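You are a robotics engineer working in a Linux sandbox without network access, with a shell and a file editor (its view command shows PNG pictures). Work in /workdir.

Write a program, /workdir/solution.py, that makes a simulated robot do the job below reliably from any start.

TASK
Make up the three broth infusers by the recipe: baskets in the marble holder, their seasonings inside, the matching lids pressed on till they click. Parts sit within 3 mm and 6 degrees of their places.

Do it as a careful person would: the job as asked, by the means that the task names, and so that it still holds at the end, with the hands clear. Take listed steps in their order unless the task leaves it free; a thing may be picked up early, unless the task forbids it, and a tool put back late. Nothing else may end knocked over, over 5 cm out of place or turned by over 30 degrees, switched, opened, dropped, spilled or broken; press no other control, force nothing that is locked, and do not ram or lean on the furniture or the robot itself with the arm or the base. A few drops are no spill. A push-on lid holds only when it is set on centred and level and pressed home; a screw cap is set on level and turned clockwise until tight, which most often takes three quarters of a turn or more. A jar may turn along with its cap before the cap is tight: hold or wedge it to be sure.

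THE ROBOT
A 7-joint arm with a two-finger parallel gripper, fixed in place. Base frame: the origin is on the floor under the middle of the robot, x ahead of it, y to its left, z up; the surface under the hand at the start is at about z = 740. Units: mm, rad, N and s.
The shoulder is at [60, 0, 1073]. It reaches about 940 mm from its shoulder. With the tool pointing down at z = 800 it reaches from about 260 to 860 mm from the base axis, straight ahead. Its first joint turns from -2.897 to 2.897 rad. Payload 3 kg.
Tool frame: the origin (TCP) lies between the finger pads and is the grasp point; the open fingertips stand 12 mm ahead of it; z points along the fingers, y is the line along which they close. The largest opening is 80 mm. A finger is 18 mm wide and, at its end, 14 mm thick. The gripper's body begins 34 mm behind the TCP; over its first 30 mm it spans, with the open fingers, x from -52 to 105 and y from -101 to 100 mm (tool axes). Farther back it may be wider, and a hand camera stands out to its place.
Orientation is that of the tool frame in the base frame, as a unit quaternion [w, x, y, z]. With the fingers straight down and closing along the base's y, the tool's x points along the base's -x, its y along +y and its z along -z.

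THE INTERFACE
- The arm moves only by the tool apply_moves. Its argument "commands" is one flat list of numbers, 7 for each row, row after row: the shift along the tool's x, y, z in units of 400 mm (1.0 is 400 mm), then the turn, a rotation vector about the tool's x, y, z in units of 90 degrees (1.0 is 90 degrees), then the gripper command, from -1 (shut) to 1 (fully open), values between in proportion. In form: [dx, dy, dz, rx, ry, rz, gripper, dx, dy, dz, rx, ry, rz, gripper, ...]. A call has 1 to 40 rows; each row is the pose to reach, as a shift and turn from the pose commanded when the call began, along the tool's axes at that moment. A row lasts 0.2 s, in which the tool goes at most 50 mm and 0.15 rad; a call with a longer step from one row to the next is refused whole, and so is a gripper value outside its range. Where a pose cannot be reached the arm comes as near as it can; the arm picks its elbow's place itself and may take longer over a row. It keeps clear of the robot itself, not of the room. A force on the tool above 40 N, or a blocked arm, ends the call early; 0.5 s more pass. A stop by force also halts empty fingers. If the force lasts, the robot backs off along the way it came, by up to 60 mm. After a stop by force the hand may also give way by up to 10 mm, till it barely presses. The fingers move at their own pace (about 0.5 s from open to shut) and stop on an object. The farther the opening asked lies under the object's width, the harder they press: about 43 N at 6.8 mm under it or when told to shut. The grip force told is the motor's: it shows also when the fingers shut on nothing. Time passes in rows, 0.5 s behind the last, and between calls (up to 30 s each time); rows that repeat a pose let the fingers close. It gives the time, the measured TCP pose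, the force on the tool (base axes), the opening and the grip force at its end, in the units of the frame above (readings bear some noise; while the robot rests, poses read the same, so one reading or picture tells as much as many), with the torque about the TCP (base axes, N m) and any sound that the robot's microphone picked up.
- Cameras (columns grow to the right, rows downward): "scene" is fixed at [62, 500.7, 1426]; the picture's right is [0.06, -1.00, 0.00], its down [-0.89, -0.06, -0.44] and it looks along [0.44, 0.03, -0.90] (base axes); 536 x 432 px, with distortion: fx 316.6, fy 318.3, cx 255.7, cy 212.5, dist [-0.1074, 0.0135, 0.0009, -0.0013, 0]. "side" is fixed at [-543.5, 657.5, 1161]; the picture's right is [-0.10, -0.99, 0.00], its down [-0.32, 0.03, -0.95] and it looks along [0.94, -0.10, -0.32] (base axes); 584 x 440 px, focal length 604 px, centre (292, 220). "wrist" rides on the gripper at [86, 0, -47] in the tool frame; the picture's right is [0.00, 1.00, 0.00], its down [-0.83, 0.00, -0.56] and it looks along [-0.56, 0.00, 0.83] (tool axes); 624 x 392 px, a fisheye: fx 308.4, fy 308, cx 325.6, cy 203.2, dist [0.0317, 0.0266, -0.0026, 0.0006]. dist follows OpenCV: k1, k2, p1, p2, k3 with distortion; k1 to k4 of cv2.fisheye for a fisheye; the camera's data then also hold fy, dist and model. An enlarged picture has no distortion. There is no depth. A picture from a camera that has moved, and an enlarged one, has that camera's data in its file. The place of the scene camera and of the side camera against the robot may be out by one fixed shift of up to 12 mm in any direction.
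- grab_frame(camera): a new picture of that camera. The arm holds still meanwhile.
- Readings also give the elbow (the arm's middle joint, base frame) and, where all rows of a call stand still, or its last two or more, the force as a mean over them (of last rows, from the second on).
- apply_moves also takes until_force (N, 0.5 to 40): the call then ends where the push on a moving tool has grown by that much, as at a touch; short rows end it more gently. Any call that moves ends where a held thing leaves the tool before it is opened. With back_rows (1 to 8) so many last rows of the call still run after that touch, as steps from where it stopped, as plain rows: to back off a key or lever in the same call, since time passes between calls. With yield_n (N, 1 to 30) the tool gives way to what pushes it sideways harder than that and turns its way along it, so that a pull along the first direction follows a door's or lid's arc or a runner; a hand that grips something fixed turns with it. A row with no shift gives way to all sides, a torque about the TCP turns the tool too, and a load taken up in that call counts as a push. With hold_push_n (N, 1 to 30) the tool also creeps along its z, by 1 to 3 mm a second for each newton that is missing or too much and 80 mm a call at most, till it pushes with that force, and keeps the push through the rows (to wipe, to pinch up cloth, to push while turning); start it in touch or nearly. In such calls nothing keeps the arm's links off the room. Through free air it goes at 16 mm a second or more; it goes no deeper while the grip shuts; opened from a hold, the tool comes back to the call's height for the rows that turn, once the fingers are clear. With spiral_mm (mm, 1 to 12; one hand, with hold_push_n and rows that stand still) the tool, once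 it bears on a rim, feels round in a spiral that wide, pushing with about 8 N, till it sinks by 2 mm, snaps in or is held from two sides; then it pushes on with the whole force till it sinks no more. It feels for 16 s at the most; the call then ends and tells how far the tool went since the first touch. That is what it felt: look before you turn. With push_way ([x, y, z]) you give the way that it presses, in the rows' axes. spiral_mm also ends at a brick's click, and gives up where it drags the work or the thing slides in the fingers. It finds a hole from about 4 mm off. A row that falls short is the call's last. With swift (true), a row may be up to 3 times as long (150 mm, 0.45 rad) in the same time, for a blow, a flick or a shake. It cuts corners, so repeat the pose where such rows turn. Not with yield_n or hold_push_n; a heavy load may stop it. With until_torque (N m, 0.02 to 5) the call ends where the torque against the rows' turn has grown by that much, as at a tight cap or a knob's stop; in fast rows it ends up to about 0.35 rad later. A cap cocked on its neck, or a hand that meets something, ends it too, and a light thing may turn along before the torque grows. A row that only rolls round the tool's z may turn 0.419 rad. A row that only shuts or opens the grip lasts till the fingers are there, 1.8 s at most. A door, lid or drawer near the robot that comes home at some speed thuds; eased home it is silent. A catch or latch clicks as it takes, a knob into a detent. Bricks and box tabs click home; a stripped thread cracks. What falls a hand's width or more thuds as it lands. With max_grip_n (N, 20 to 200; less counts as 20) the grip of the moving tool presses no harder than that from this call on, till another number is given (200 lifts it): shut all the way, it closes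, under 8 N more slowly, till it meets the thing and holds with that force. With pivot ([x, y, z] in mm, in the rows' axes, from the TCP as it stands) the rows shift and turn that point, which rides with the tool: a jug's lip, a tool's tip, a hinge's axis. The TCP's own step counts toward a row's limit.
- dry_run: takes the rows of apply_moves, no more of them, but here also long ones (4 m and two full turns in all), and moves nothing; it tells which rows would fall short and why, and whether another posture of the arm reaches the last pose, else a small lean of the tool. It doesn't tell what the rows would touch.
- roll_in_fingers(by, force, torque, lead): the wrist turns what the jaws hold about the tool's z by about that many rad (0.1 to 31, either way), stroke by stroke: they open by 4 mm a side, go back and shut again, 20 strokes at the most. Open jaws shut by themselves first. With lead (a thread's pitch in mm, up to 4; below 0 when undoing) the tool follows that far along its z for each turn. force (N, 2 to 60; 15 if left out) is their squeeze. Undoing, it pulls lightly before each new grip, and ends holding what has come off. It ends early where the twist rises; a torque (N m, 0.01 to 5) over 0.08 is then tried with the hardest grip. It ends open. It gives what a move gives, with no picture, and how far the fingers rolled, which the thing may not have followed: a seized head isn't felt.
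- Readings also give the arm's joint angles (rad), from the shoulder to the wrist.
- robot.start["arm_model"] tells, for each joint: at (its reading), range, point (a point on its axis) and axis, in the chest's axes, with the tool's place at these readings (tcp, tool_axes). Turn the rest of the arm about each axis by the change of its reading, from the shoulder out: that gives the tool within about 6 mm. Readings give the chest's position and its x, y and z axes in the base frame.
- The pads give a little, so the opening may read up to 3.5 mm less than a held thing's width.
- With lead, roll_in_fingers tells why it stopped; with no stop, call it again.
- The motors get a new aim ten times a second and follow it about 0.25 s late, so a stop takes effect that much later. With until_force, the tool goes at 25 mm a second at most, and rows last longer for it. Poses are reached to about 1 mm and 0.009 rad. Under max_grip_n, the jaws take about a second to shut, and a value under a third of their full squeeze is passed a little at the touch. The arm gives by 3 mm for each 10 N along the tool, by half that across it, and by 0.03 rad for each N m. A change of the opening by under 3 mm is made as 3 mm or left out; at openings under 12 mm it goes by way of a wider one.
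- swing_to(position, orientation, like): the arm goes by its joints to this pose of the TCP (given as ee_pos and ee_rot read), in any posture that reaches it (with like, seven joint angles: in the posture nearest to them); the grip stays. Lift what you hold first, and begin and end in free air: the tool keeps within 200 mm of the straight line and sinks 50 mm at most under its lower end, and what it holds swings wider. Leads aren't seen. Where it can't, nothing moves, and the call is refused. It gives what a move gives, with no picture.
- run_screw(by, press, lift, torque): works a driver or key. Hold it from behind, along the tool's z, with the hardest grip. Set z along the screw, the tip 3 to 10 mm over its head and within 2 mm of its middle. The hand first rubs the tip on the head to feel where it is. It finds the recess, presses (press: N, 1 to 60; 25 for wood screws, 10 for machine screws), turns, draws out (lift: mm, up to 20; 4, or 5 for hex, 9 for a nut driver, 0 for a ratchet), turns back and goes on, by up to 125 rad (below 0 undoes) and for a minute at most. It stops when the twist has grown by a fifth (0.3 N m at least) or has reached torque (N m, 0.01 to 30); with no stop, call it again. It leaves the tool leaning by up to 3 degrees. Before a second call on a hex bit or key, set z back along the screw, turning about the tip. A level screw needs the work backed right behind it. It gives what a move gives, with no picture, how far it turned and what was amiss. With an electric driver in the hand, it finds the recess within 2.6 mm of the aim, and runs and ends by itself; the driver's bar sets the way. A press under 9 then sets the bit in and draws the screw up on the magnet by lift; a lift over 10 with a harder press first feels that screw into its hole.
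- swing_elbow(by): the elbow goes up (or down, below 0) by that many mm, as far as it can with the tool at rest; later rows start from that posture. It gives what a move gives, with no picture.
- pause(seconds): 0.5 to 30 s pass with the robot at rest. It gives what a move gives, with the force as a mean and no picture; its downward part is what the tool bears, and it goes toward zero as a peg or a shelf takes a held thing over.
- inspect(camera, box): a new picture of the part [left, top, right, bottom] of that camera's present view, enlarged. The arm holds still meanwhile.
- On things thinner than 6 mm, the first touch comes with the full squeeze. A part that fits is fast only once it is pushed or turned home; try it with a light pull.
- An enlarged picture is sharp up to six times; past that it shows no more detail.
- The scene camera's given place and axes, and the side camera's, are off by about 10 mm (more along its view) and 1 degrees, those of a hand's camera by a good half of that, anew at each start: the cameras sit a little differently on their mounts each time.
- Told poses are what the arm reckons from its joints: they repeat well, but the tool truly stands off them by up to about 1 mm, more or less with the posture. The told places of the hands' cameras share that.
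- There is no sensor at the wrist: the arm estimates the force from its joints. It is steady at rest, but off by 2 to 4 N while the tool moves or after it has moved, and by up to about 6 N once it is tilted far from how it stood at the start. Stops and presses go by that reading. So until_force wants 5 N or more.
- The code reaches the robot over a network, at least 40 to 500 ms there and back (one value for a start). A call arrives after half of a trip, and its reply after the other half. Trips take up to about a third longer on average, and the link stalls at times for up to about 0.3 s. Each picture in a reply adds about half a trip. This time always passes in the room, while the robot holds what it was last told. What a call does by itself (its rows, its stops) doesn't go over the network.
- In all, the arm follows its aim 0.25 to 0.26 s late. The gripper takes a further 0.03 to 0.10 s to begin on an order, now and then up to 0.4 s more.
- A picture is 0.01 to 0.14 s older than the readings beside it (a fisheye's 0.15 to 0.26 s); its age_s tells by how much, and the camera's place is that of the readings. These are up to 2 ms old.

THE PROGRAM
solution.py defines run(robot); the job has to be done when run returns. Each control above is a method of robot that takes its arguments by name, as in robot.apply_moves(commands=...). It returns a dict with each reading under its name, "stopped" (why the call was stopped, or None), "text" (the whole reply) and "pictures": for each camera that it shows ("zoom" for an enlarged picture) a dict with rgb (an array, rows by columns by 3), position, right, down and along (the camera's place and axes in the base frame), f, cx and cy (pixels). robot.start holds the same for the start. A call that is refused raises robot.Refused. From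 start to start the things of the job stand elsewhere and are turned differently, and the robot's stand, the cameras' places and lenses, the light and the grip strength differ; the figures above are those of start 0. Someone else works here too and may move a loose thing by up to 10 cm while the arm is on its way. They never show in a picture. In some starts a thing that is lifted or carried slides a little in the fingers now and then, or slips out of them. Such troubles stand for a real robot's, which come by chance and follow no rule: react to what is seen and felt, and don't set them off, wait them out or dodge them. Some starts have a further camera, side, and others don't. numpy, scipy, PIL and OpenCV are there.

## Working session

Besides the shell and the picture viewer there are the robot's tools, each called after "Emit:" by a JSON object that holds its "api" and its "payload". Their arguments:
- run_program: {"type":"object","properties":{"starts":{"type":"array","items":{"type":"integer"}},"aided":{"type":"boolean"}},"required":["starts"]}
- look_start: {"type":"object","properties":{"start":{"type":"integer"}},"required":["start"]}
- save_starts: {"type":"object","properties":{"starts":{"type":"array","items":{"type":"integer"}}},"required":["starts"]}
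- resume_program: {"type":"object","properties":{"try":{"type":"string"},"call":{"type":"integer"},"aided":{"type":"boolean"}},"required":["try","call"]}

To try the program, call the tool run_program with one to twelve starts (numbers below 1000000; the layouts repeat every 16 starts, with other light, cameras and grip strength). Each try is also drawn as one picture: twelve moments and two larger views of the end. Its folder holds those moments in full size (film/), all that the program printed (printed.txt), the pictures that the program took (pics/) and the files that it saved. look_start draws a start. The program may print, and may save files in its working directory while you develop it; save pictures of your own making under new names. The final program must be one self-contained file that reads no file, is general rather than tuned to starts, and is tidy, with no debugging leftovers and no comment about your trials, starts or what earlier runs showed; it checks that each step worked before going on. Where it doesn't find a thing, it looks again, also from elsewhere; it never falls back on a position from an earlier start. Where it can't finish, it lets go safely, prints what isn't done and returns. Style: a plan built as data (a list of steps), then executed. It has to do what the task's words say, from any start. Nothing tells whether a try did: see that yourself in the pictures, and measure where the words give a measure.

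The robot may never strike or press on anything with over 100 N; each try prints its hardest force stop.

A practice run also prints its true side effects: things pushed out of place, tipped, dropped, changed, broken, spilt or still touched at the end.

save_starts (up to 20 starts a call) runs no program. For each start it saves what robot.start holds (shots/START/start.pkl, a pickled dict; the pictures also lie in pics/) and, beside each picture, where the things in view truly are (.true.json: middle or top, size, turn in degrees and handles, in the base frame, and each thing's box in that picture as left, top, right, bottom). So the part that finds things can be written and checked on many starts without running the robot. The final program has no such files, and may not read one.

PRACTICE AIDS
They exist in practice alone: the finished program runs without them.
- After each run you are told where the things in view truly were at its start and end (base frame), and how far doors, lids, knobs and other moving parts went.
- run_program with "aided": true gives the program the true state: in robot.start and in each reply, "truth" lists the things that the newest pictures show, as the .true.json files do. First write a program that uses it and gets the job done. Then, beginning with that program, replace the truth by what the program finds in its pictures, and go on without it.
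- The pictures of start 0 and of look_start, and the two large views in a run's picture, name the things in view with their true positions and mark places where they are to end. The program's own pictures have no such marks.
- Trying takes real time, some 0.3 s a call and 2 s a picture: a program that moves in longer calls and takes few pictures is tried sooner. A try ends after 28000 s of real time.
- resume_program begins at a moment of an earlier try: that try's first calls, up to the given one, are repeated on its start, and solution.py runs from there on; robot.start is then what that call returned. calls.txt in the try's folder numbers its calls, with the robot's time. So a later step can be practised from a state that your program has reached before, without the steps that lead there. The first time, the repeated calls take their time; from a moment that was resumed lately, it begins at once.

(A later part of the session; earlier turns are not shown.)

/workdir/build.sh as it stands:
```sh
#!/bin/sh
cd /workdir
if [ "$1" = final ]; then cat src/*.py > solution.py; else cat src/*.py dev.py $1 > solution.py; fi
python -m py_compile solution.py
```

View /workdir/v/a.png

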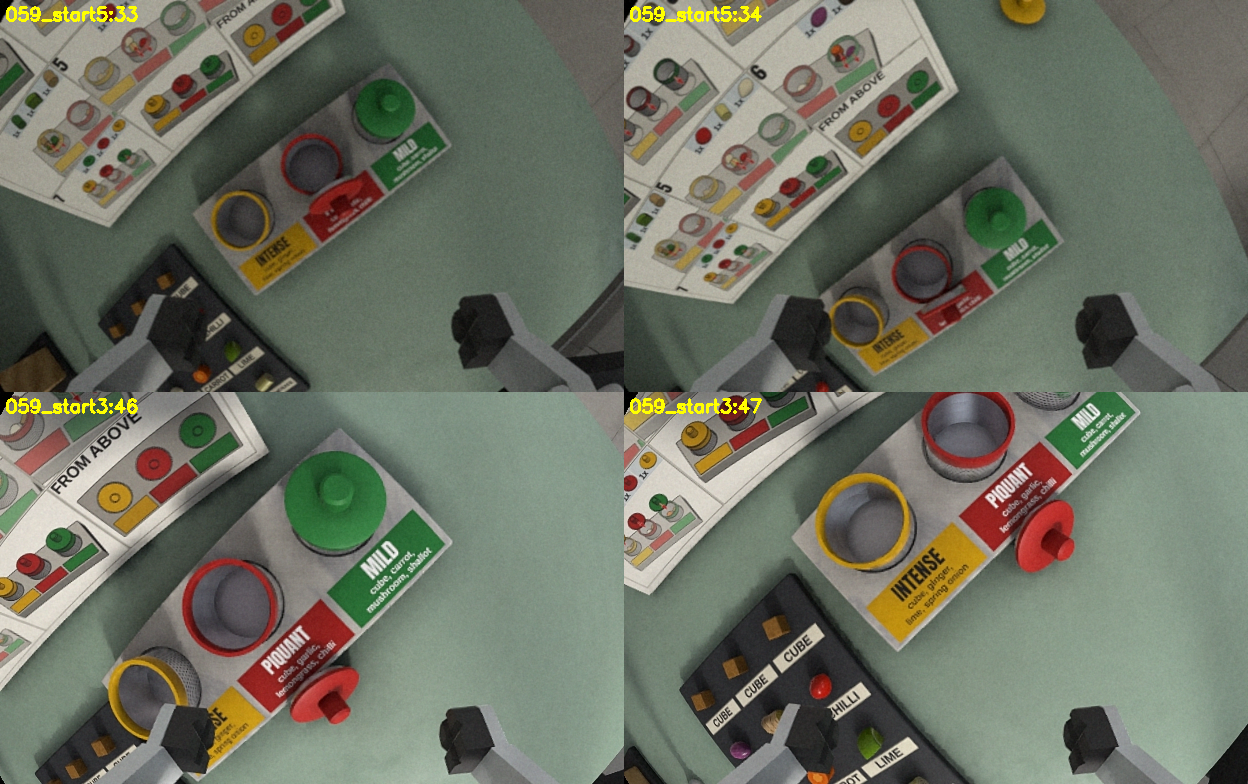

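```bash
cd /workdir && ./build.sh && wc -l src/*.py && cat src/80_cook.py
```

```text
  103 src/00_head.py
  154 src/10_geometry.py
  103 src/20_arm.py
   90 src/30_view.py
   63 src/40_fit.py
   55 src/45_holder.py
  106 src/50_parts.py
   71 src/55_room.py
   75 src/60_seasonings.py
  270 src/70_space.py
  411 src/80_cook.py
 1501 total
# ---------------------------------------------------------------- looking and handling

class Cook:
    """Looks round the table and carries out the steps."""

    def __init__(self, robot):
        self.robot, self.arm = robot, Arm(robot)
        self.mount, self.white, self.room = np.zeros(6), None, None
        self.wanted = [(step.kind, step.colour if step.kind in RIMS else "") for step in PLAN]
        self.held = self.taken = self.last_seen = None
        self.well_poses, self.insides, self.clicked = {}, {}, set()

    # ------------------------------------------------------------ looking

    def look(self):
        view = View(self.robot.grab_frame(camera="wrist")["pictures"]["wrist"], self.mount)
        if self.mount.any():
            for points in finger_points(self.arm.opening, 10.0):
                view.hide(self.arm.pose.world(points))
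        return view

    def look_from(self, pose):
        self.arm.go(pose, settle=3)
        return self.look()

    def viewpoint(self, target, height, tilts=(-0.55,), turn=0.0):
        """The pose that has the camera as nearly straight over the target as the arm can get, turned about that far."""
        outward, choices = unit(azimuth(target)), []
        liked = Pose(target, self.arm.aim.yaw + turn, self.arm.aim.lean)
        for pull, tilt, yaw in itertools.product(range(0, 240, 30), tilts, yaws(target, np.pi / 6, self.arm.aim.yaw)):
            pose = Pose.putting(CAMERA_AT, target + [*(-pull * outward), height], yaw, tilt * unit(yaw) + pull / height / 2 * outward)
            choices.append((pose, pull / 20 + 0.3 * pose.turn_to(liked)))
        return self.room.chart().roomiest(choices, OPEN, "look")

    def look_down(self, target, height, turn=0.0):
        self.travel(self.viewpoint(target, height, turn=turn), self.room.chart(), OPEN)
        return self.look()

    def look_at_well(self, colour):
        """A close picture of a well, each time from the same pose."""
        if colour not in self.well_poses:
            self.well_poses[colour] = self.viewpoint(self.room.well(colour), 150, (-0.55, -0.35))
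        self.travel(self.well_poses[colour], self.room.chart(), OPEN)
        return self.look()

    def find_holder(self):
        start = azimuth(self.arm.aim.at)
        for turn in (0.0, -0.6, -1.2, 0.6):
            heading = start + turn
            holder = spot_holder(self.look_from(Pose(np.r_[SHOULDER[:2] + 430 * unit(heading), 1080], heading)))
            if holder:
                return holder
        raise Trouble("the holder is not to be seen")

    def calibrate(self, holder):
        """Pictures the holder from all round, which fixes both its place and the camera's. Returns the pictures."""
        views, frames = [], []
        for target, turn, tilt, distance in HOLDER_VIEWS:
            yaw = holder.angle + np.pi / 2 + turn
            pose = Pose.putting(CAMERA_AT + distance * CAMERA_AXES[:, 2], holder.world(target), yaw, tilt * unit(yaw))
            view = self.look_from(pose) if pose.reachable() else None
            rough = view and spot_holder(view)
            if rough:
                views.append(view)
                frames.append(fit_holder(view, rough, (8, 4)))
        if len(views) < 4:
            raise Trouble("the holder is not to be seen well enough")
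        for _ in range(2):
            mount, holder = calibrate(views, frames)
            frames = [fit_holder(view, holder, (4, 3)) for view in views]
        self.mount, self.room = mount, Room(holder)
        marble = holder.world([[[u, v, 0] for u in (-132, -46, 46, 132) for v in range(-28, 40, 4)]])
        self.white = np.nanmedian(np.vstack([view.colours(marble) for view in views]), (0, 1))
        return views

    def survey(self):
        """Finds the holder, the card, the board and the loose things."""
        views = self.calibrate(self.find_holder())
        room = self.room
        room.card = find_card(views, room.holder.frame)
        if not room.card:
            raise Trouble("the recipe card is not to be seen")
        for lookout in room.on_table(LOOKOUTS):
            view = self.look_down(lookout, 340)
            board = None if room.board else find_board(view, self.white)
            room.board = room.board or board
            self.notice(view, lookout, 260)
            if board:
                beyond = 1.5 * board.frame.origin - 0.5 * room.holder.frame.origin
                self.note_clutter([view, self.look_down(beyond, 340)])
            if room.board and len(room.loose) >= len(self.wanted):
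                return
        if not room.board:
            raise Trouble("the board is not to be seen")

    def note_clutter(self, views):
        room = self.room
        room.hide_kit(views, *(slab.frame.world(box_points((slab.u, slab.v, (TABLE - slab.frame.origin[2], 0)), 20))
                               for slab in (room.holder, room.board)))
        room.clutter = cKDTree(find_clutter(views, self.white, room.board.frame.origin, 360))

    def sightings(self, view, middle, reach):
        """The things still wanted that a picture shows round the middle; of baskets and lids, those that stand free."""
        room = self.room
        for kind, colour in {name for name in self.wanted if name[0] in RIMS}:
            for guess in spot_rims(view, kind, colour, np.array([*middle[:2], TABLE + RIM_HEIGHT[kind]]), reach):
                guess = room.rest(view, guess, RIM_HEIGHT[kind])
                if guess is None or room.holder.covers(guess, 15):
                    continue
                top, share = fit_rim(view, kind, colour, guess, 5.0)
                if share > 0.7 and np.linalg.norm(top - view.level(top, guess[2])) < 0.07 * np.linalg.norm(top - view.at):
                    yield Thing(kind, colour, view.level(top, guess[2]), misfit=1 - share)
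        for kind, guess in spot_seasonings(view, self.white, np.array([*middle[:2], BOARD_TOP + 8]), reach):
            guess = room.rest(view, guess, SEASONINGS[kind][1][2] / 2)
            if (kind, "") in self.wanted and guess is not None and room.may_be_food(view, guess):
                found = fit_seasoning(view, self.white, kind, guess)
                if found:
                    yield Thing(kind, "", *found)

    def notice(self, view, middle, reach):
        """Brings the list of loose things up to date with a picture. Returns those seen in it."""
        known, kept = self.room.loose, []
        seen = [thing for thing in self.sightings(view, middle, reach) if apart(thing.at, middle) < 1.3 * reach]
        doubts = {thing: thing.misfit - 0.5 * any(other.name == thing.name and thing.overlaps(other) for other in known)
                  for thing in seen}
        for thing in known:
            if apart(thing.at, middle) > reach - 10 or np.isnan(view.colours(thing.foot[None] + up(thing.height))).any():
                doubts[thing] = thing.misfit + 0.5
        for thing in sorted(doubts, key=doubts.get):
            alike = sum(other.name == thing.name for other in kept)
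            if alike < self.wanted.count(thing.name) and not any(map(thing.overlaps, kept)):
                kept.append(thing)
        self.room.loose = kept
        return [thing for thing in seen if thing in kept]

    def spot_fallen(self, kind, colour, view, middle):
        """The top and the lean of a basket or lid that lies askew round the middle of a picture; or None."""
        room = self.room
        room.hide_kit([view], room.label(colour), *room.band(colour))
        patch = spot_colour(view, colour, middle + up(35), 200)
        if patch is None:
            return None
        views = [self.look_down(patch + aside, 210) for aside in 80 * circle(3)]
        room.hide_kit(views, room.label(colour))
        top, lean, share = fit_fallen(views, kind, colour, patch)
        print("   fallen", top.round(1), lean.round(2), round(share, 2))
        return (top, lean) if share > 0.88 else None

    def locate(self, kind, colour):
        """The known things of that kind. If there are none, looks for them, first where one was lost."""
        room, places = self.room, self.room.on_table(LOOKOUTS)
        if self.last_seen is not None:
            lost = np.array([*self.last_seen[:2], TABLE])
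            places = [lost, *(lost + 110 * circle(3)), *sorted(places, key=lambda place: apart(place, lost))]
        while places and not room.known(kind, colour):
            place = places.pop(0)
            view = self.look_down(place, 370)
            self.notice(view, place, 260)
            fallen = kind in RIMS and not room.known(kind, colour) and self.spot_fallen(kind, colour, view, place)
            if fallen:
                self.stand_up(kind, colour, *fallen)
        if not room.known(kind, colour):
            raise Trouble(f"the {kind} is not to be seen")
        return room.known(kind, colour)

    # ------------------------------------------------------------ moving and gripping

    def travel(self, goal, chart, jaws=None, shunned=()):
        arm = self.arm
        load = self.held.load if self.held else np.zeros((0, 3))
        way = chart.route(arm.aim, goal, max(jaws or 0.0, arm.opening), load, shunned)
        arm.raise_elbow()
        arm.go(*way, jaws=jaws, step=25.0 if self.held else 45.0, settle=3)

    def hold_for(self, thing):
        chart = self.room.chart(without=thing)
        choices = [(held, cost + 0.25 * held.grip.turn_to(self.arm.aim)) for held, cost in grips(thing)]
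        return cheapest(choices, lambda held: chart.cramp(held.grip, held.jaws), f"no room to grip the {thing.kind}")

    def close_look(self, thing, attempt):
        """A picture of a thing: first from over its grip, if the camera has it in view from there, then from other sides."""
        with suppress(Trouble):
            held = not attempt and self.hold_for(thing)
            if held and held.grip.tilt < STEEPEST_LOOK:
                self.travel(held.grip.shifted(up(HOVER)), self.room.chart(), held.jaws)
                return self.look()
        return self.look_down(thing.at, 170 + 15 * attempt, turn=(-1) ** attempt * attempt / 2)

    def approach(self, kind, colour):
        """Goes to a thing of that kind, till it is seen from close by where it is expected. Returns it."""
        room = self.room
        for attempt in range(6):
            thing = min(self.locate(kind, colour), key=lambda thing: apart(thing.at, room.holder.frame.origin))
            self.last_seen = thing.at
            for found in self.notice(self.close_look(thing, attempt), thing.at, 90):
                if found.name == thing.name and apart(found.at, thing.at) < 12:
                    return found
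        raise Trouble(f"the {kind} can't be made out from close by")

    def fetch(self, kind, colour):
        held = self.hold_for(self.approach(kind, colour))
        self.travel(held.grip.shifted(up(HOVER)), self.room.chart(), held.jaws)
        self.room.loose.remove(held.thing)
        self.take(held, held.grip)

    def take(self, held, pose):
        """Comes down from over the pose, grips and lifts."""
        arm, kind = self.arm, held.thing.kind
        limit = 200.0 if kind in SOFT else 20.0 if kind in SEASONINGS else 40.0
        arm.go(pose, step=5.0, settle=2, until_force=8.0, max_grip_n=limit)
        self.held = self.taken = held
        if kind not in SOFT:
            arm.go(arm.aim, jaws=0.0)
        elif not arm.pinch(held.width):
            self.release()
        self.check_grip()
        arm.go(pose.shifted(up(HOVER)), step=12.0)

    def stand_up(self, kind, colour, top, lean):
        """Takes a basket or lid that lies askew and stands it on a spare spot."""
        arm, room, chart = self.arm, self.room, self.room.chart()
        held, pose = cheapest(fallen_grips(kind, colour, top, lean), lambda way: chart.cramp(way[1], way[0].jaws),
                              f"no room to grip the fallen {kind}")
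        spots = [spot for spot in room.on_table(SPARE_SPOTS) if (chart.layers[-1][chart.cells(spot + 30 * circle(12))] < TABLE + 25).all()]
        down = chart.roomiest([(other, cost + apart(spot, top) / 100 + 0.25 * other.turn_to(pose))
                               for spot in spots for other, cost in standings(held, spot)], held.jaws, f"stand the {kind} up")
        self.travel(pose.shifted(up(2 * HOVER)), chart, held.jaws)
        self.take(held, pose)
        self.haul(down.shifted(up(HOVER)), down.at)
        arm.move(down, step=5.0, settle=2, until_force=8.0)
        self.release()
        room.loose.append(Thing(kind, colour, np.array([*arm.aim.world(held.load).mean(0)[:2], TABLE + held.thing.height])))

    def holding(self):
        """Whether the thing taken is in the fingers. A pinch on soft food is too light to tell by its force."""
        arm, held = self.arm, self.held
        return held and abs(arm.opening - held.width) < 9 and (held.thing.kind in SOFT or arm.reply["grasp_force"] > 3.0)

    def check_grip(self):
        if not self.holding():
            raise Trouble("it is not in the fingers")

    def carry(self, place, hover, heading=None):
        """Takes the held thing to that height over the place. Returns the tool's yaw for setting it down."""
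        yaw = self.yaw_for(place, heading)
        self.haul(self.held.pose_for(place + up(hover), yaw), place)
        return yaw

    def yaw_for(self, place, heading=None):
        held, choices = self.held, []
        for yaw in yaws(place, np.pi / 12, held.grip.yaw):
            pose = held.pose_for(place, yaw)
            askew = 0.0 if heading is None else held.askew(yaw, heading)
            choices.append((pose, 0.25 * pose.turn_to(self.arm.aim) + askew))
        return self.room.chart().roomiest(choices, held.width + 14, f"set the {held.thing.kind} down").yaw

    def haul(self, goal, place):
        """Travels with the held thing, but not over any open basket other than one at the place."""
        shunned = [basket.at for colour, basket in self.room.baskets.items()
                   if colour not in self.room.lids and apart(basket.at, place) > 30]
        self.travel(goal, self.room.chart(), shunned=shunned)
        self.check_grip()

    def show_lid(self, place):
        """Holds the lid near the place, where the camera sees nothing of its colour behind it."""
        held, room, yaw = self.held, self.room, self.yaw_for(place)
        alike = np.vstack([room.label(held.thing.colour), place + 30 * circle(24), place + 30 * circle(24) - up(15)])
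        chart, choices = room.chart(), []
        for aside in np.vstack([reach * circle(12) for reach in (50, 70, 90, 110, 130)]):
            spot = place + aside + up(45)
            pose = held.pose_for(spot, yaw)
            camera = pose.world(CAMERA_AT)
            behind = camera + (alike - camera) * (spot[2] - camera[2]) / (alike[:, 2:] - camera[2])
            if (apart(behind, spot).min() > 40 and chart.clearance([pose], held.load) > MARGINS[1]
                    and all(apart(pose.at, basket.at) > 60 for colour, basket in room.baskets.items() if colour not in room.lids)):
                choices.append((pose, (apart(spot, place) + 0.3 * apart(spot, self.arm.aim.at)) / 40))
        self.haul(chart.roomiest(choices, KNOB_WIDTH, "look at the lid"), place)

    def measure_held(self):
        """Sees how the basket or lid now sits in the fingers."""
        thing, pose = self.held.thing, self.arm.pose
        expected = pose.world(self.held.grip.local(thing.at))
        top, slant, share = fit_held(self.look(), thing.kind, thing.colour, expected, pose)
        print("   held", (top - expected).round(1), np.degrees(slant).round(1), round(share, 2))
        if share > 0.45:
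            upright = rotation(-slant) if np.linalg.norm(slant) > 0.05 else np.eye(3)
            self.held = Held(Thing(thing.kind, thing.colour, pose.at + upright @ (top - pose.at)),
                             Pose.of(pose.at, upright @ pose.axes, pose.yaw), self.held.width)

    def release(self):
        arm = self.arm
        arm.move(arm.aim, jaws=max(arm.opening, self.held.width if self.held else 0) + 12, settle=1)
        self.held = None
        arm.go(arm.aim.shifted(up(HOVER)), step=15.0)

    def recover(self):
        """Puts back what is still held, and lifts the hand clear."""
        arm = self.arm
        if self.holding():
            try:
                arm.go(arm.aim.shifted(up(20)), step=10.0)
                place, yaw = self.taken.thing.at, self.taken.grip.yaw
                self.travel(self.held.pose_for(place + up(HOVER), yaw), self.room.chart())
            except Trouble as trouble:
                print(f"The {self.held.thing.kind} goes down where it is: {trouble}.")
            foot = arm.aim.world(self.held.load)[:, 2].min()
            if self.holding():
                arm.move(arm.aim.shifted(up(TABLE - 2 - foot)), step=5.0, until_force=6.0)
        if self.held:
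            self.last_seen = arm.aim.at
            self.release()
        arm.move(arm.aim.raised_to(max(arm.aim.at[2], TABLE + 100)), step=15.0)

    # ------------------------------------------------------------ the steps and their checks

    def seat(self, step):
        arm, well, depth = self.arm, self.room.well(step.colour), HOLDER_TOP - WELL_FLOOR
        self.fetch(step.kind, step.colour)
        for _ in range(3):
            yaw = self.carry(well, depth + 16)
            if self.held.grip.tilt < STEEPEST_LOOK:
                self.measure_held()
            seated = self.held.pose_for(well, yaw)
            arm.go(seated.shifted(up(depth + 6)), step=6.0, settle=2)
            arm.sink_to(seated, 5.0)
            print("   seat dz", (arm.pose.at - seated.at).round(1))
            if arm.pose.at[2] < seated.at[2] + 5:
                return self.release()
            arm.go(seated.shifted(up(depth + 16)), step=6.0)
        raise Trouble("the basket does not go into its well")

    def seated(self, step):
        """Whether the basket is in its well. Notes its place and how it looks inside."""
        well, view = self.room.well(step.colour), self.look_at_well(step.colour)
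        top, share = fit_rim(view, "basket", step.colour, well, 4.0)
        print("   basket", self.room.holder.frame.local(top).round(1), round(share, 2))
        if share < 0.7 or apart(top, well) > 3 or abs(top[2] - well[2]) > 7:
            return False
        self.room.baskets[step.colour] = Thing("basket", step.colour, view.level(top, well[2]))
        self.insides[step.colour] = inside(view, self.white, view.level(top, well[2]))
        return True

    def add(self, step):
        arm, holder = self.arm, self.room.holder.frame
        self.fetch(step.kind, "")
        corner = Frame(self.room.baskets[step.colour].at, holder.angle).world([*np.multiply(step.corner, 7.0), 0])
        place = corner + up(self.held.thing.height + 0.3)
        yaw = self.carry(place, 18, holder.angle + np.pi / 2)
        arm.go(self.held.pose_for(place, yaw), step=5.0, settle=2, until_force=8.0)
        self.release()

    def added(self, step):
        before = self.insides[step.colour]
        if not self.seated(step):
            raise Trouble(f"the {step.colour} basket has left its well")
        print("   changed", changed_area(before, self.insides[step.colour]))
        return changed_area(before, self.insides[step.colour]) > 60

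    def press(self, step):
        arm, place = self.arm, self.room.lid_place(step.colour)
        self.fetch(step.kind, step.colour)
        for _ in range(3):
            self.show_lid(place)
            self.measure_held()
            closed = self.held.pose_for(place, self.carry(place, 25))
            arm.go(closed.shifted(up(12)), step=6.0, settle=2)
            if arm.press_home(closed):
                self.clicked.add(step.colour)
                return self.release()
            arm.go(closed.shifted(up(25)), step=6.0)
        raise Trouble("the lid does not click")

    def pressed(self, step):
        if step.colour not in self.clicked:
            return False
        place = self.room.lid_place(step.colour)
        top, share = fit_rim(self.look_at_well(step.colour), "lid", step.colour, place, 4.0)
        print("   lid", (top - place).round(1), round(share, 2))
        if share < 0.7 or apart(top, place) > 3:
            return False
        self.room.lids[step.colour] = Thing("lid", step.colour, place)
        return True

    def carry_out(self, step):
        """Tries a step till its check is passed. Returns whether it was."""
        do, check = {"seat": (self.seat, self.seated), "add": (self.add, self.added),
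                     "press": (self.press, self.pressed)}[step.action]
        for _ in range(ATTEMPTS):
            self.taken = None
            try:
                do(step)
            except Trouble as trouble:
                print(f"Could not {step}: {trouble}.")
                self.recover()
            if self.taken and check(step):
                self.wanted.pop(0)
                return True
        return False


def run(robot):
    cook, steps = Cook(robot), list(PLAN)
    try:
        cook.survey()
        while steps and cook.carry_out(steps[0]):
            steps.pop(0)
    except (Trouble, robot.Refused) as trouble:
        print(f"Stopped: {trouble}.")
    cook.recover()
    for step in steps:
        print(f"Not done: {step}.")
```

```bash
cd /workdir && cat src/70_space.py src/00_head.py
```

```text
# ---------------------------------------------------------------- what stands where, and ways past it

@dataclass(eq=False)
class Thing:
    """A loose thing: at is the middle of a seasoning, or of the top of a basket's or lid's rim."""
    kind: str
    colour: str
    at: np.ndarray
    heading: float = 0.0
    misfit: float = 0.0

    @property
    def name(self):
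        return self.kind, self.colour

    @property
    def width(self):
        """What the fingers span."""
        return {"basket": 2 * RIMS["basket"][0][0], "lid": KNOB_WIDTH}.get(self.kind) or SEASONINGS[self.kind][1][1]

    @property
    def height(self):
        """How far at lies over the foot."""
        return RIM_HEIGHT.get(self.kind) or SEASONINGS[self.kind][1][2] / 2

    @property
    def period(self):
        """The least turn after which it looks the same; a small one for round things."""
        shape, (length, width, _), _ = SEASONINGS.get(self.kind, ("drum", (0, 0, 0), None))
        return np.pi if length > width else np.pi / 2 if shape == "block" else np.pi / 12

    @property
    def tiers(self):
        """Upright cylinders that cover it: radius, and top over at."""
        if self.kind in SEASONINGS:
            return [(np.hypot(*SEASONINGS[self.kind][1][:2]) / 2 - 1, self.height + 2)]
        return [(RIMS[self.kind][0][0], 0.0)] + [(KNOB_WIDTH / 2, KNOB_HEIGHT)] * (self.kind == "lid")

    @property
    def foot(self):
        return self.at + circle(16) * self.tiers[0][0] - up(self.height)

    def overlaps(self, other):
        return apart(self.at, other.at) < max(self.tiers[0][0], other.tiers[0][0], 12.0)


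@dataclass
class Held:
    """A thing in the fingers, which span that width of it: with the tool at grip, it is upright at its place."""
    thing: Thing
    grip: Pose
    width: float

    @property
    def jaws(self):
        """The opening with which the fingers go round it."""
        return self.width + 17

    @property
    def load(self):
        """Its foot in the tool frame."""
        return self.grip.local(self.thing.foot)

    def pose_for(self, place, yaw):
        lean = rotation(up(yaw - self.grip.yaw))[:2, :2] @ self.grip.lean
        return Pose.putting(self.grip.local(self.thing.at), place, yaw, lean)

    def askew(self, yaw, heading):
        """How far from the heading the thing lies when the tool has that yaw."""
        turns = 2 * np.pi / self.thing.period
        return abs(wrap((self.thing.heading + yaw - self.grip.yaw - heading) * turns)) / turns


class Room:
    """The kit on the table."""

    def __init__(self, holder):
        self.holder = Slab(holder, HOLDER_U, HOLDER_V)
        self.card = self.board = None
        self.clutter = cKDTree(np.zeros((0, 3)))
        self.loose, self.baskets, self.lids = [], {}, {}

    def well(self, colour):
        """Where the top of that basket's rim belongs."""
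        return self.holder.frame.world([WELL_U[colour], 0, WELL_FLOOR + RIM_HEIGHT["basket"] - HOLDER_TOP])

    def known(self, kind, colour):
        return [thing for thing in self.loose if thing.name == (kind, colour)]

    def on_table(self, places):
        return [self.holder.frame.world([u, v, TABLE - HOLDER_TOP]) for u, v in places]

    def hide_kit(self, views, *more):
        """Blanks out the card, the loose things and what more sets of points span."""
        sheet = on_card(*np.meshgrid(np.linspace(-CARD_WIDTH - 5, 5, 20), np.linspace(-5, CARD_LENGTH, 20)))
        loose = [np.vstack([thing.foot, thing.foot + up(thing.height + 10)]) for thing in self.loose]
        for view, points in itertools.product(views, (self.card.frame.world(sheet.reshape(-1, 3)), *loose, *more)):
            view.hide(points)

    def label(self, colour):
        """Points on that colour's label."""
        return self.holder.frame.world(box_points(np.c_[-LABEL_HALF, LABEL_HALF], 10) + [WELL_U[colour], LABEL_V, 0])

    def band(self, colour):
        """Points on each of several pieces of the band of that colour's basket, once it is seated."""
        return [np.vstack([self.baskets[colour].at + radius * arc(angle, 0.3, 3) - up(rise)
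                           for radius, depth, _ in RIMS["basket"] for rise in (0, depth)])
                for angle in np.arange(0, 2 * np.pi, 0.5) if colour in self.baskets]

    def lid_place(self, colour):
        return self.baskets[colour].at + up(RIMS["lid"][0][1])

    def rest(self, view, point, height):
        """Where a thing seen at the point stands, given the point's height over its foot.
        None if what is seen there is the card or clutter."""
        seen = view.level(point, np.arange(TABLE, TABLE + 260, 3)[:, None])
        under = self.card.frame.local(seen)
        if (self.card.covers(seen) & (under[:, 2] * np.tan(CARD_LEAN) < under[:, 1]) & (seen[:, 2] > point[2] - 8)).any():
            return None
        for slab in (self.holder, self.board):
            place = slab and view.level(point, slab.frame.origin[2] + height)
            if slab and slab.covers(place):
                return place
        return None if self.clutter.query(seen)[0].min() < 3 else view.level(point, TABLE + height)

    def may_be_food(self, view, place):
        """Whether what is seen at the place is near the board or the holder, and neither a label nor a seated basket."""
        if not self.board or not (self.board.covers(place, 100) or self.holder.covers(place, 250)):
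            return False
        aside = self.holder.frame.local(view.level(place, HOLDER_TOP)) - [0, LABEL_V, 0]
        for colour, u in WELL_U.items():
            if (np.abs(aside - [u, 0, 0]) < LABEL_HALF + 1).all() and tint(view.colours(place[None, None]), colour) > 0.2:
                return False
        return all(apart(view.level(place, np.linspace(place[2], basket.at[2], 8)[:, None]), basket.at).min() > 31
                   for basket in self.baskets.values())

    def chart(self, without=None):
        frame, half, cell = self.holder.frame, np.array([700.0, 460.0]), 2.0
        cells = frame.grid(half, cell)
        heights = np.full(cells.shape[:2], TABLE, np.float32)
        for slab in filter(None, (self.board, self.holder)):
            heights[slab.covers(cells)] = slab.frame.origin[2]
        if self.card:
            under = self.card.covers(cells, 3.0)
            heights[under] = TABLE + np.maximum(self.card.frame.local(cells[under])[:, 1], 3) / np.tan(CARD_LEAN)
        chart = Chart(frame, half, cell, heights, self.clutter)
        for thing in (*self.loose, *self.baskets.values(), *self.lids.values()):
            for radius, top in thing.tiers if thing is not without else ():
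                row, column = chart.cells(thing.at)
                window = np.s_[max(row - 20, 0):row + 21, max(column - 20, 0):column + 21]
                np.maximum(heights[window], thing.at[2] + top, out=heights[window],
                           where=apart(cells[window], thing.at) <= radius)
        chart.layers = [cv2.dilate(heights, disc(margin / cell)) + margin for margin in MARGINS]
        return chart


@dataclass
class Chart:
    """The heights of the kit on the table, copies of them swollen by each of the margins, and the clutter's points."""
    frame: Frame
    half: np.ndarray
    cell: float
    heights: np.ndarray
    clutter: cKDTree
    layers: list = None

    def cells(self, points):
        u, v = np.moveaxis(np.round((self.frame.local(points)[..., :2] + self.half) / self.cell).astype(int), -1, 0)
        return np.clip(v, 0, self.heights.shape[0] - 1), np.clip(u, 0, self.heights.shape[1] - 1)

    def clearance(self, poses, points):
        """The largest of the margins that the tool frame points keep in all the poses."""
        places = np.vstack([pose.world(points) for pose in poses])
        cells, gap = self.cells(places), self.clutter.query(places, distance_upper_bound=MARGINS[-1])[0].min()
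        return max([0.0] + [margin for margin, layer in zip(MARGINS, self.layers)
                            if margin <= gap and (places[:, 2] >= layer[cells]).all()])

    def cramp(self, pose, opening):
        """A cost for how tight a pose and the way down to it are for the arm and the hand; infinite if it can't be taken."""
        poses = [pose.shifted(up(rise)) for rise in np.linspace(0, HOVER, 5)]
        body = poses[0].reachable() and poses[-1].reachable() and self.clearance(poses, BODY_POINTS)
        if not body or not self.clearance(poses, np.vstack(finger_points(opening))):
            return np.inf
        wound_up = pose.yaw - azimuth(pose.at) < ROLL[0] + 0.15
        return 12 / body + max(0.0, pose.posture()[0] - 690) / 25 + 3 * wound_up

    def roomiest(self, choices, opening, what):
        return cheapest(choices, lambda pose: self.cramp(pose, opening), f"no room to {what}")

    def route(self, start, goal, opening, load, shunned):
        """The corners of a short, low way. load are points of a held thing; it isn't carried over the shunned places."""
        def length(way):
            return sum(np.linalg.norm(b.at - a.at) for a, b in zip([start, *way], way))

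        def risk(way):
            poses = [pose for a, b in zip([start, *way], way) for pose in a.line_to(b, 10.0, 0.08)]
            kept = self.clearance(poses[::5], hand) and self.clearance(poses, hand)
            if not kept or not all(pose.reachable() for pose in poses[4:]):
                return np.inf
            over = any(apart(pose.at, place) < 50 for pose in poses for place in shunned)
            return 500 * (max(0.0, margin / kept - 1) + over)

        hand = np.vstack([BODY_POINTS, *finger_points(opening, 10.0), load])
        margin = min(MARGINS[2], self.clearance([start], hand), self.clearance([goal], hand))
        low, high = sorted((start.at[2], goal.at[2]))
        detours = [end + way * reach for way in circle(10)
                   for end, reach in ((start.at, 75), (start.at, 150), (goal.at, 75), (goal.at, 150), ((start.at + goal.at) / 2, 180))]
        ways = [[goal]]
        for z in (low, high, high + 30, high + 80, high + 160):
            first, last = start.raised_to(z), goal.raised_to(max(z, goal.at[2]))
            ways.append([first, last, goal])
            for detour in detours:
                between = first.towards(last, apart(detour, start.at) / (apart(detour, start.at) + apart(detour, goal.at)))
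                between.at = np.array([*detour[:2], z])
                ways += [[first, between, last, goal], [first, between, between.raised_to(last.at[2]), last, goal]]
        return cheapest([(way, length(way)) for way in ways], risk, "no clear way")


def cheapest(choices, surcharge, failure):
    """Of (choice, cost) pairs, the choice for which the cost and its surcharge together are least."""
    best, least = None, np.inf
    for choice, cost in sorted(choices, key=lambda pair: pair[1]):
        total = cost + surcharge(choice) if cost < least else np.inf
        if total < least:
            best, least = choice, total
    if best is None:
        raise Trouble(failure)
    return best


def grips(thing):
    """The ways to hold a thing, each with a cost for how far it is from square and upright.
    Where the hand has no room to span a basket, it may pinch its wall."""
    twists = 0.15 * np.arange(-3, 4) if thing.period > 2 else 0.15 * np.arange(-5, 6) if thing.period > 1 else (0, 0.13)
    lists = (0.0, -0.15, 0.15) if thing.kind in SEASONINGS else (0.0,)
    shifts = (0.0, -STEEL_RADIUS["basket"], STEEL_RADIUS["basket"]) if thing.kind == "basket" else (0.0,)
    floor = thing.at[2] - (0.0 if thing.kind == "lid" else thing.height)
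    for tilt, twist, aside, shift in itertools.product(0.1 * np.arange(-9, 9), twists, lists, shifts):
        lowest = floor + 2.2 + PAD_HALF * (np.cos(tilt) + abs(np.sin(tilt))) + abs(aside) * (thing.width / 2 + 14)
        cost = 2.5 * abs(tilt) + 3 * (tilt > STEEPEST_LOOK) + 3 * abs(twist) * (thing.period > 1) + 15 * abs(aside) + abs(shift) / 2
        for yaw in yaws(thing.at, thing.period, thing.heading + twist):
            across = unit(yaw + np.pi / 2)
            middle = np.array([*(thing.at[:2] + shift * across), max(lowest, thing.at[2] + GRIP_RISE["basket"])])
            grip = Pose.putting(up(PAD_MIDDLE), middle, yaw, tilt * unit(yaw) + aside * across)
            yield Held(thing, grip, WALL_WIDTH if shift else thing.width), cost


def fallen_grips(kind, colour, top, lean):
    """The ways to hold a basket or lid that lies askew, each with the pose to take it from and a cost.
    The pads close square to its lean; a lid with its knob down is taken across its disc."""
    slant = np.linalg.norm(lean)
    upturned = kind == "lid" and slant > 1.7
    rise = -RIMS["lid"][0][1] if upturned else GRIP_RISE[kind]
    middle = top + rise * rotation([-lean[1], lean[0], 0])[:, 2]
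    thing = Thing(kind, colour, middle - up(rise))
    for yaw, tilt in itertools.product(yaws(top, np.pi, np.arctan2(lean[1], lean[0])), 0.1 * np.arange(-10, 9)):
        pose, grip = (Pose.putting(up(PAD_MIDDLE), middle, yaw, tilt * unit(yaw) + turn) for turn in (0.0, lean))
        held = Held(thing, grip, 2 * RIMS[kind][0][0] if upturned else thing.width)
        yield (held, pose), 5 * abs(grip.tilt) + 2.5 * abs(tilt)


def standings(held, spot):
    """The poses from which to let go of a part on the table, each with a cost for how far it still leans and drops."""
    for yaw, short in itertools.product(yaws(spot, np.pi / 6), 0.2 * np.arange(7 if held.thing.kind == "lid" else 2)):
        pose = Pose(spot, yaw, (held.grip.tilt - np.copysign(short, held.grip.tilt)) * unit(yaw))
        foot, hand = (pose.world(points)[:, 2].min() - TABLE for points in (held.load, BODY_POINTS))
        drop = max(0.0, foot - hand + MARGINS[1] + 1)
        yield pose.shifted(up(drop - foot)), 10 * short + drop / 2


"""Makes up three broth infusers: baskets into the marble holder, seasonings in, lids on.

Everything is found with the hand camera. Lengths are in mm, angles in rad, forces in N.
"""
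import itertools
import re
from contextlib import suppress
from dataclasses import dataclass, field

import cv2
import numpy as np
from scipy.ndimage import gaussian_filter1d
from scipy.optimize import differential_evolution, least_squares
from scipy.spatial import cKDTree
from scipy.spatial.transform import Rotation


@dataclass(frozen=True)
class Step:
    action: str
    kind: str
    colour: str
    corner: tuple = (0, 0)

    def __str__(self):
        return f"{self.action} the {self.kind} of the {self.colour} infuser"


# The recipe card's steps. A corner is where the card draws a seasoning in its basket: (right, back).
COLOURS = ("green", "red", "yellow")
FILLINGS = {"yellow": ("spring onion", "lime", "ginger"),
            "red": ("chilli", "lemongrass", "garlic"),
            "green": ("shallot", "mushroom", "carrot")}
PLAN = [*(Step("seat", "basket", colour) for colour in COLOURS),
        *(Step("add", "cube", colour, (1, 1)) for colour in COLOURS),
        *(Step("add", kind, colour, corner) for colour, kinds in FILLINGS.items()
          for kind, corner in zip(kinds, ((1, -1), (-1, -1), (-1, 1)))),
        *(Step("press", "lid", colour) for colour in COLOURS)]
ATTEMPTS = 5
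HARDEST_PUSH = 32.0

# The arm and the hand. The hand's boxes are x, y and z ranges in the tool frame; a finger's y starts at its pad.
SHOULDER = np.array([60.0, 0.0, 1073.0])
UPPER_ARM, FOREARM, FOREARM_KINK = 326.6, 392.8, 0.212
WRIST_BACK, WRIST_ASIDE = 207.0, 88.0
STRETCH, ROLL, LEAST_BEND = (290.0, 717.5), (-2.0, 3.58), 0.3
HEADINGS = (-2.75, 3.6)
OPEN = 80.0
PAD_MIDDLE, PAD_HALF = 3.0, 9.0
FINGER_BOXES = (((-9, 9), (0, 14), (-6, 12)), ((-10.5, 10.5), (6, 26), (-34, -6)))
BODY_BOXES = (((-18.5, 18.5), (-102, 102), (-112, -34)), ((-52, -29), (-18, 18), (-87, -43)),
              ((74, 116), (-16, 16), (-85, -54)), ((84, 104), (-16, 16), (-54, -42)),
              ((-45, 45), (-90, 105), (-170, -112)), ((-60, 60), (-60, 60), (-260, -170)))
CAMERA_AT = np.array([85.8, 0.0, -47.6])
CAMERA_AXES = np.array([[0.0, -0.8277, -0.5612], [1.0, 0.0, 0.0], [0.0, -0.5612, 0.8277]])

# The kit. The holder's frame lies on its top, in the middle well.
TABLE = 740.0
BOARD_TOP, HOLDER_TOP, WELL_FLOOR = TABLE + 12, TABLE + 30, TABLE + 10
HOLDER_U, HOLDER_V = (-141.0, 141.0), (-73.0, 49.0)
WELL_U = {"yellow": -92.0, "red": 0.0, "green": 92.0}
LABEL_V, LABEL_HALF = -54.0, np.array([42.8, 17.25, 0.0])
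CARD_LEAN, CARD_WIDTH, CARD_LENGTH = np.radians(30), 420.0, 305.0
CLUTTER_HEIGHT = 125.0
# Coloured rims: radius, depth and facing (out or in) of each wall; height of the rim's top over the foot.
RIMS = {"basket": ((29.3, 11.5, 1), (26.5, 7.2, -1)), "lid": ((29.5, 3.0, 1),)}
RIM_HEIGHT = {"basket": 55.0, "lid": 10.0}
KNOB_WIDTH, KNOB_HEIGHT = 16.0, 20.0
STEEL_RADIUS, WALL_WIDTH = {"basket": 28.0, "lid": 26.0}, 6.0
# How far over the rim's top the pads hold a part.
GRIP_RISE = {"basket": -5.75, "lid": 14.0}
# Shape, size and shade (log of red/green, of blue/green and of lightness, all against the marble).
SEASONINGS = {
    "cube": ("block", (15, 15, 15), (0.33, -0.67, -0.9)),
    "ginger": ("log", (22, 18, 15), (0.16, -0.27, -0.4)),
    "lime": ("block", (18, 18, 17), (-0.28, -1.12, -1.06)),
    "spring onion": ("log", (22, 16, 15), (-0.5, -0.6, -1.0)),
    "garlic": ("egg", (24, 17, 15), (0.02, -0.08, 0.0)),
    "lemongrass": ("log", (22, 16, 15), (0.02, -0.38, -0.15)),
    "chilli": ("egg", (22, 18, 17), (1.35, -0.18, -1.15)),
    "carrot": ("drum", (20, 20, 15), (0.7, -1.08, -0.75)),
    "mushroom": ("egg", (21, 21, 16), (0.33, -0.23, -1.29)),
    "shallot": ("egg", (24, 16, 16), (0.61, 0.52, -0.75)),
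}
ROUND_ABOUT = {"block": ([0], [1], [2]), "log": ([0], [1, 2]), "drum": ([0, 1], [2]), "egg": ([0, 1, 2],)}
GROUNDS = {"board": (-0.03, 0.07, -1.25), "table": (-0.15, -0.08, -0.4), "shadow": (-0.14, -0.07, -1.0),
           "marble": (0.0, 0.0, -0.2), "print": (0.0, -0.03, -0.75)}
SOFT = ("mushroom",)
PALE = ("garlic", "marble", "print")

# Clearances that the planner tells apart, and the height over a grip from which the hand looks at it.
MARGINS, HOVER = (1.5, 6.0, 12.0, 20.0), 45.0
# The greatest tilt of the tool towards the camera's side at which the camera still looks down on what is gripped.
STEEPEST_LOOK = 0.35
# Views of the holder: target in its frame, turn from its back, tilt and distance.
HOLDER_VIEWS = (((0, -35, 0), -1.3, 0.0, 300), ((40, 30, 10), 0.0, 0.1, 350), ((-90, 30, 10), 0.0, 0.1, 350),
                ((0, -70, 0), 0.0, -0.3, 230), ((0, -35, 0), 1.3, 0.0, 300), ((20, -35, 0), 2.2, -0.3, 280),
                ((0, -10, 0), 3.0, -0.45, 280))
# Places to look down on, and places to stand a part on, in the holder's frame.
LOOKOUTS = ((270, -130), (270, 60), (-290, -70), (0, -170), (200, -320), (430, -60), (-250, -290), (-460, -120))
SPARE_SPOTS = tuple(itertools.product((60, 0, 120, -60, 180), (-170, -230)))
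```

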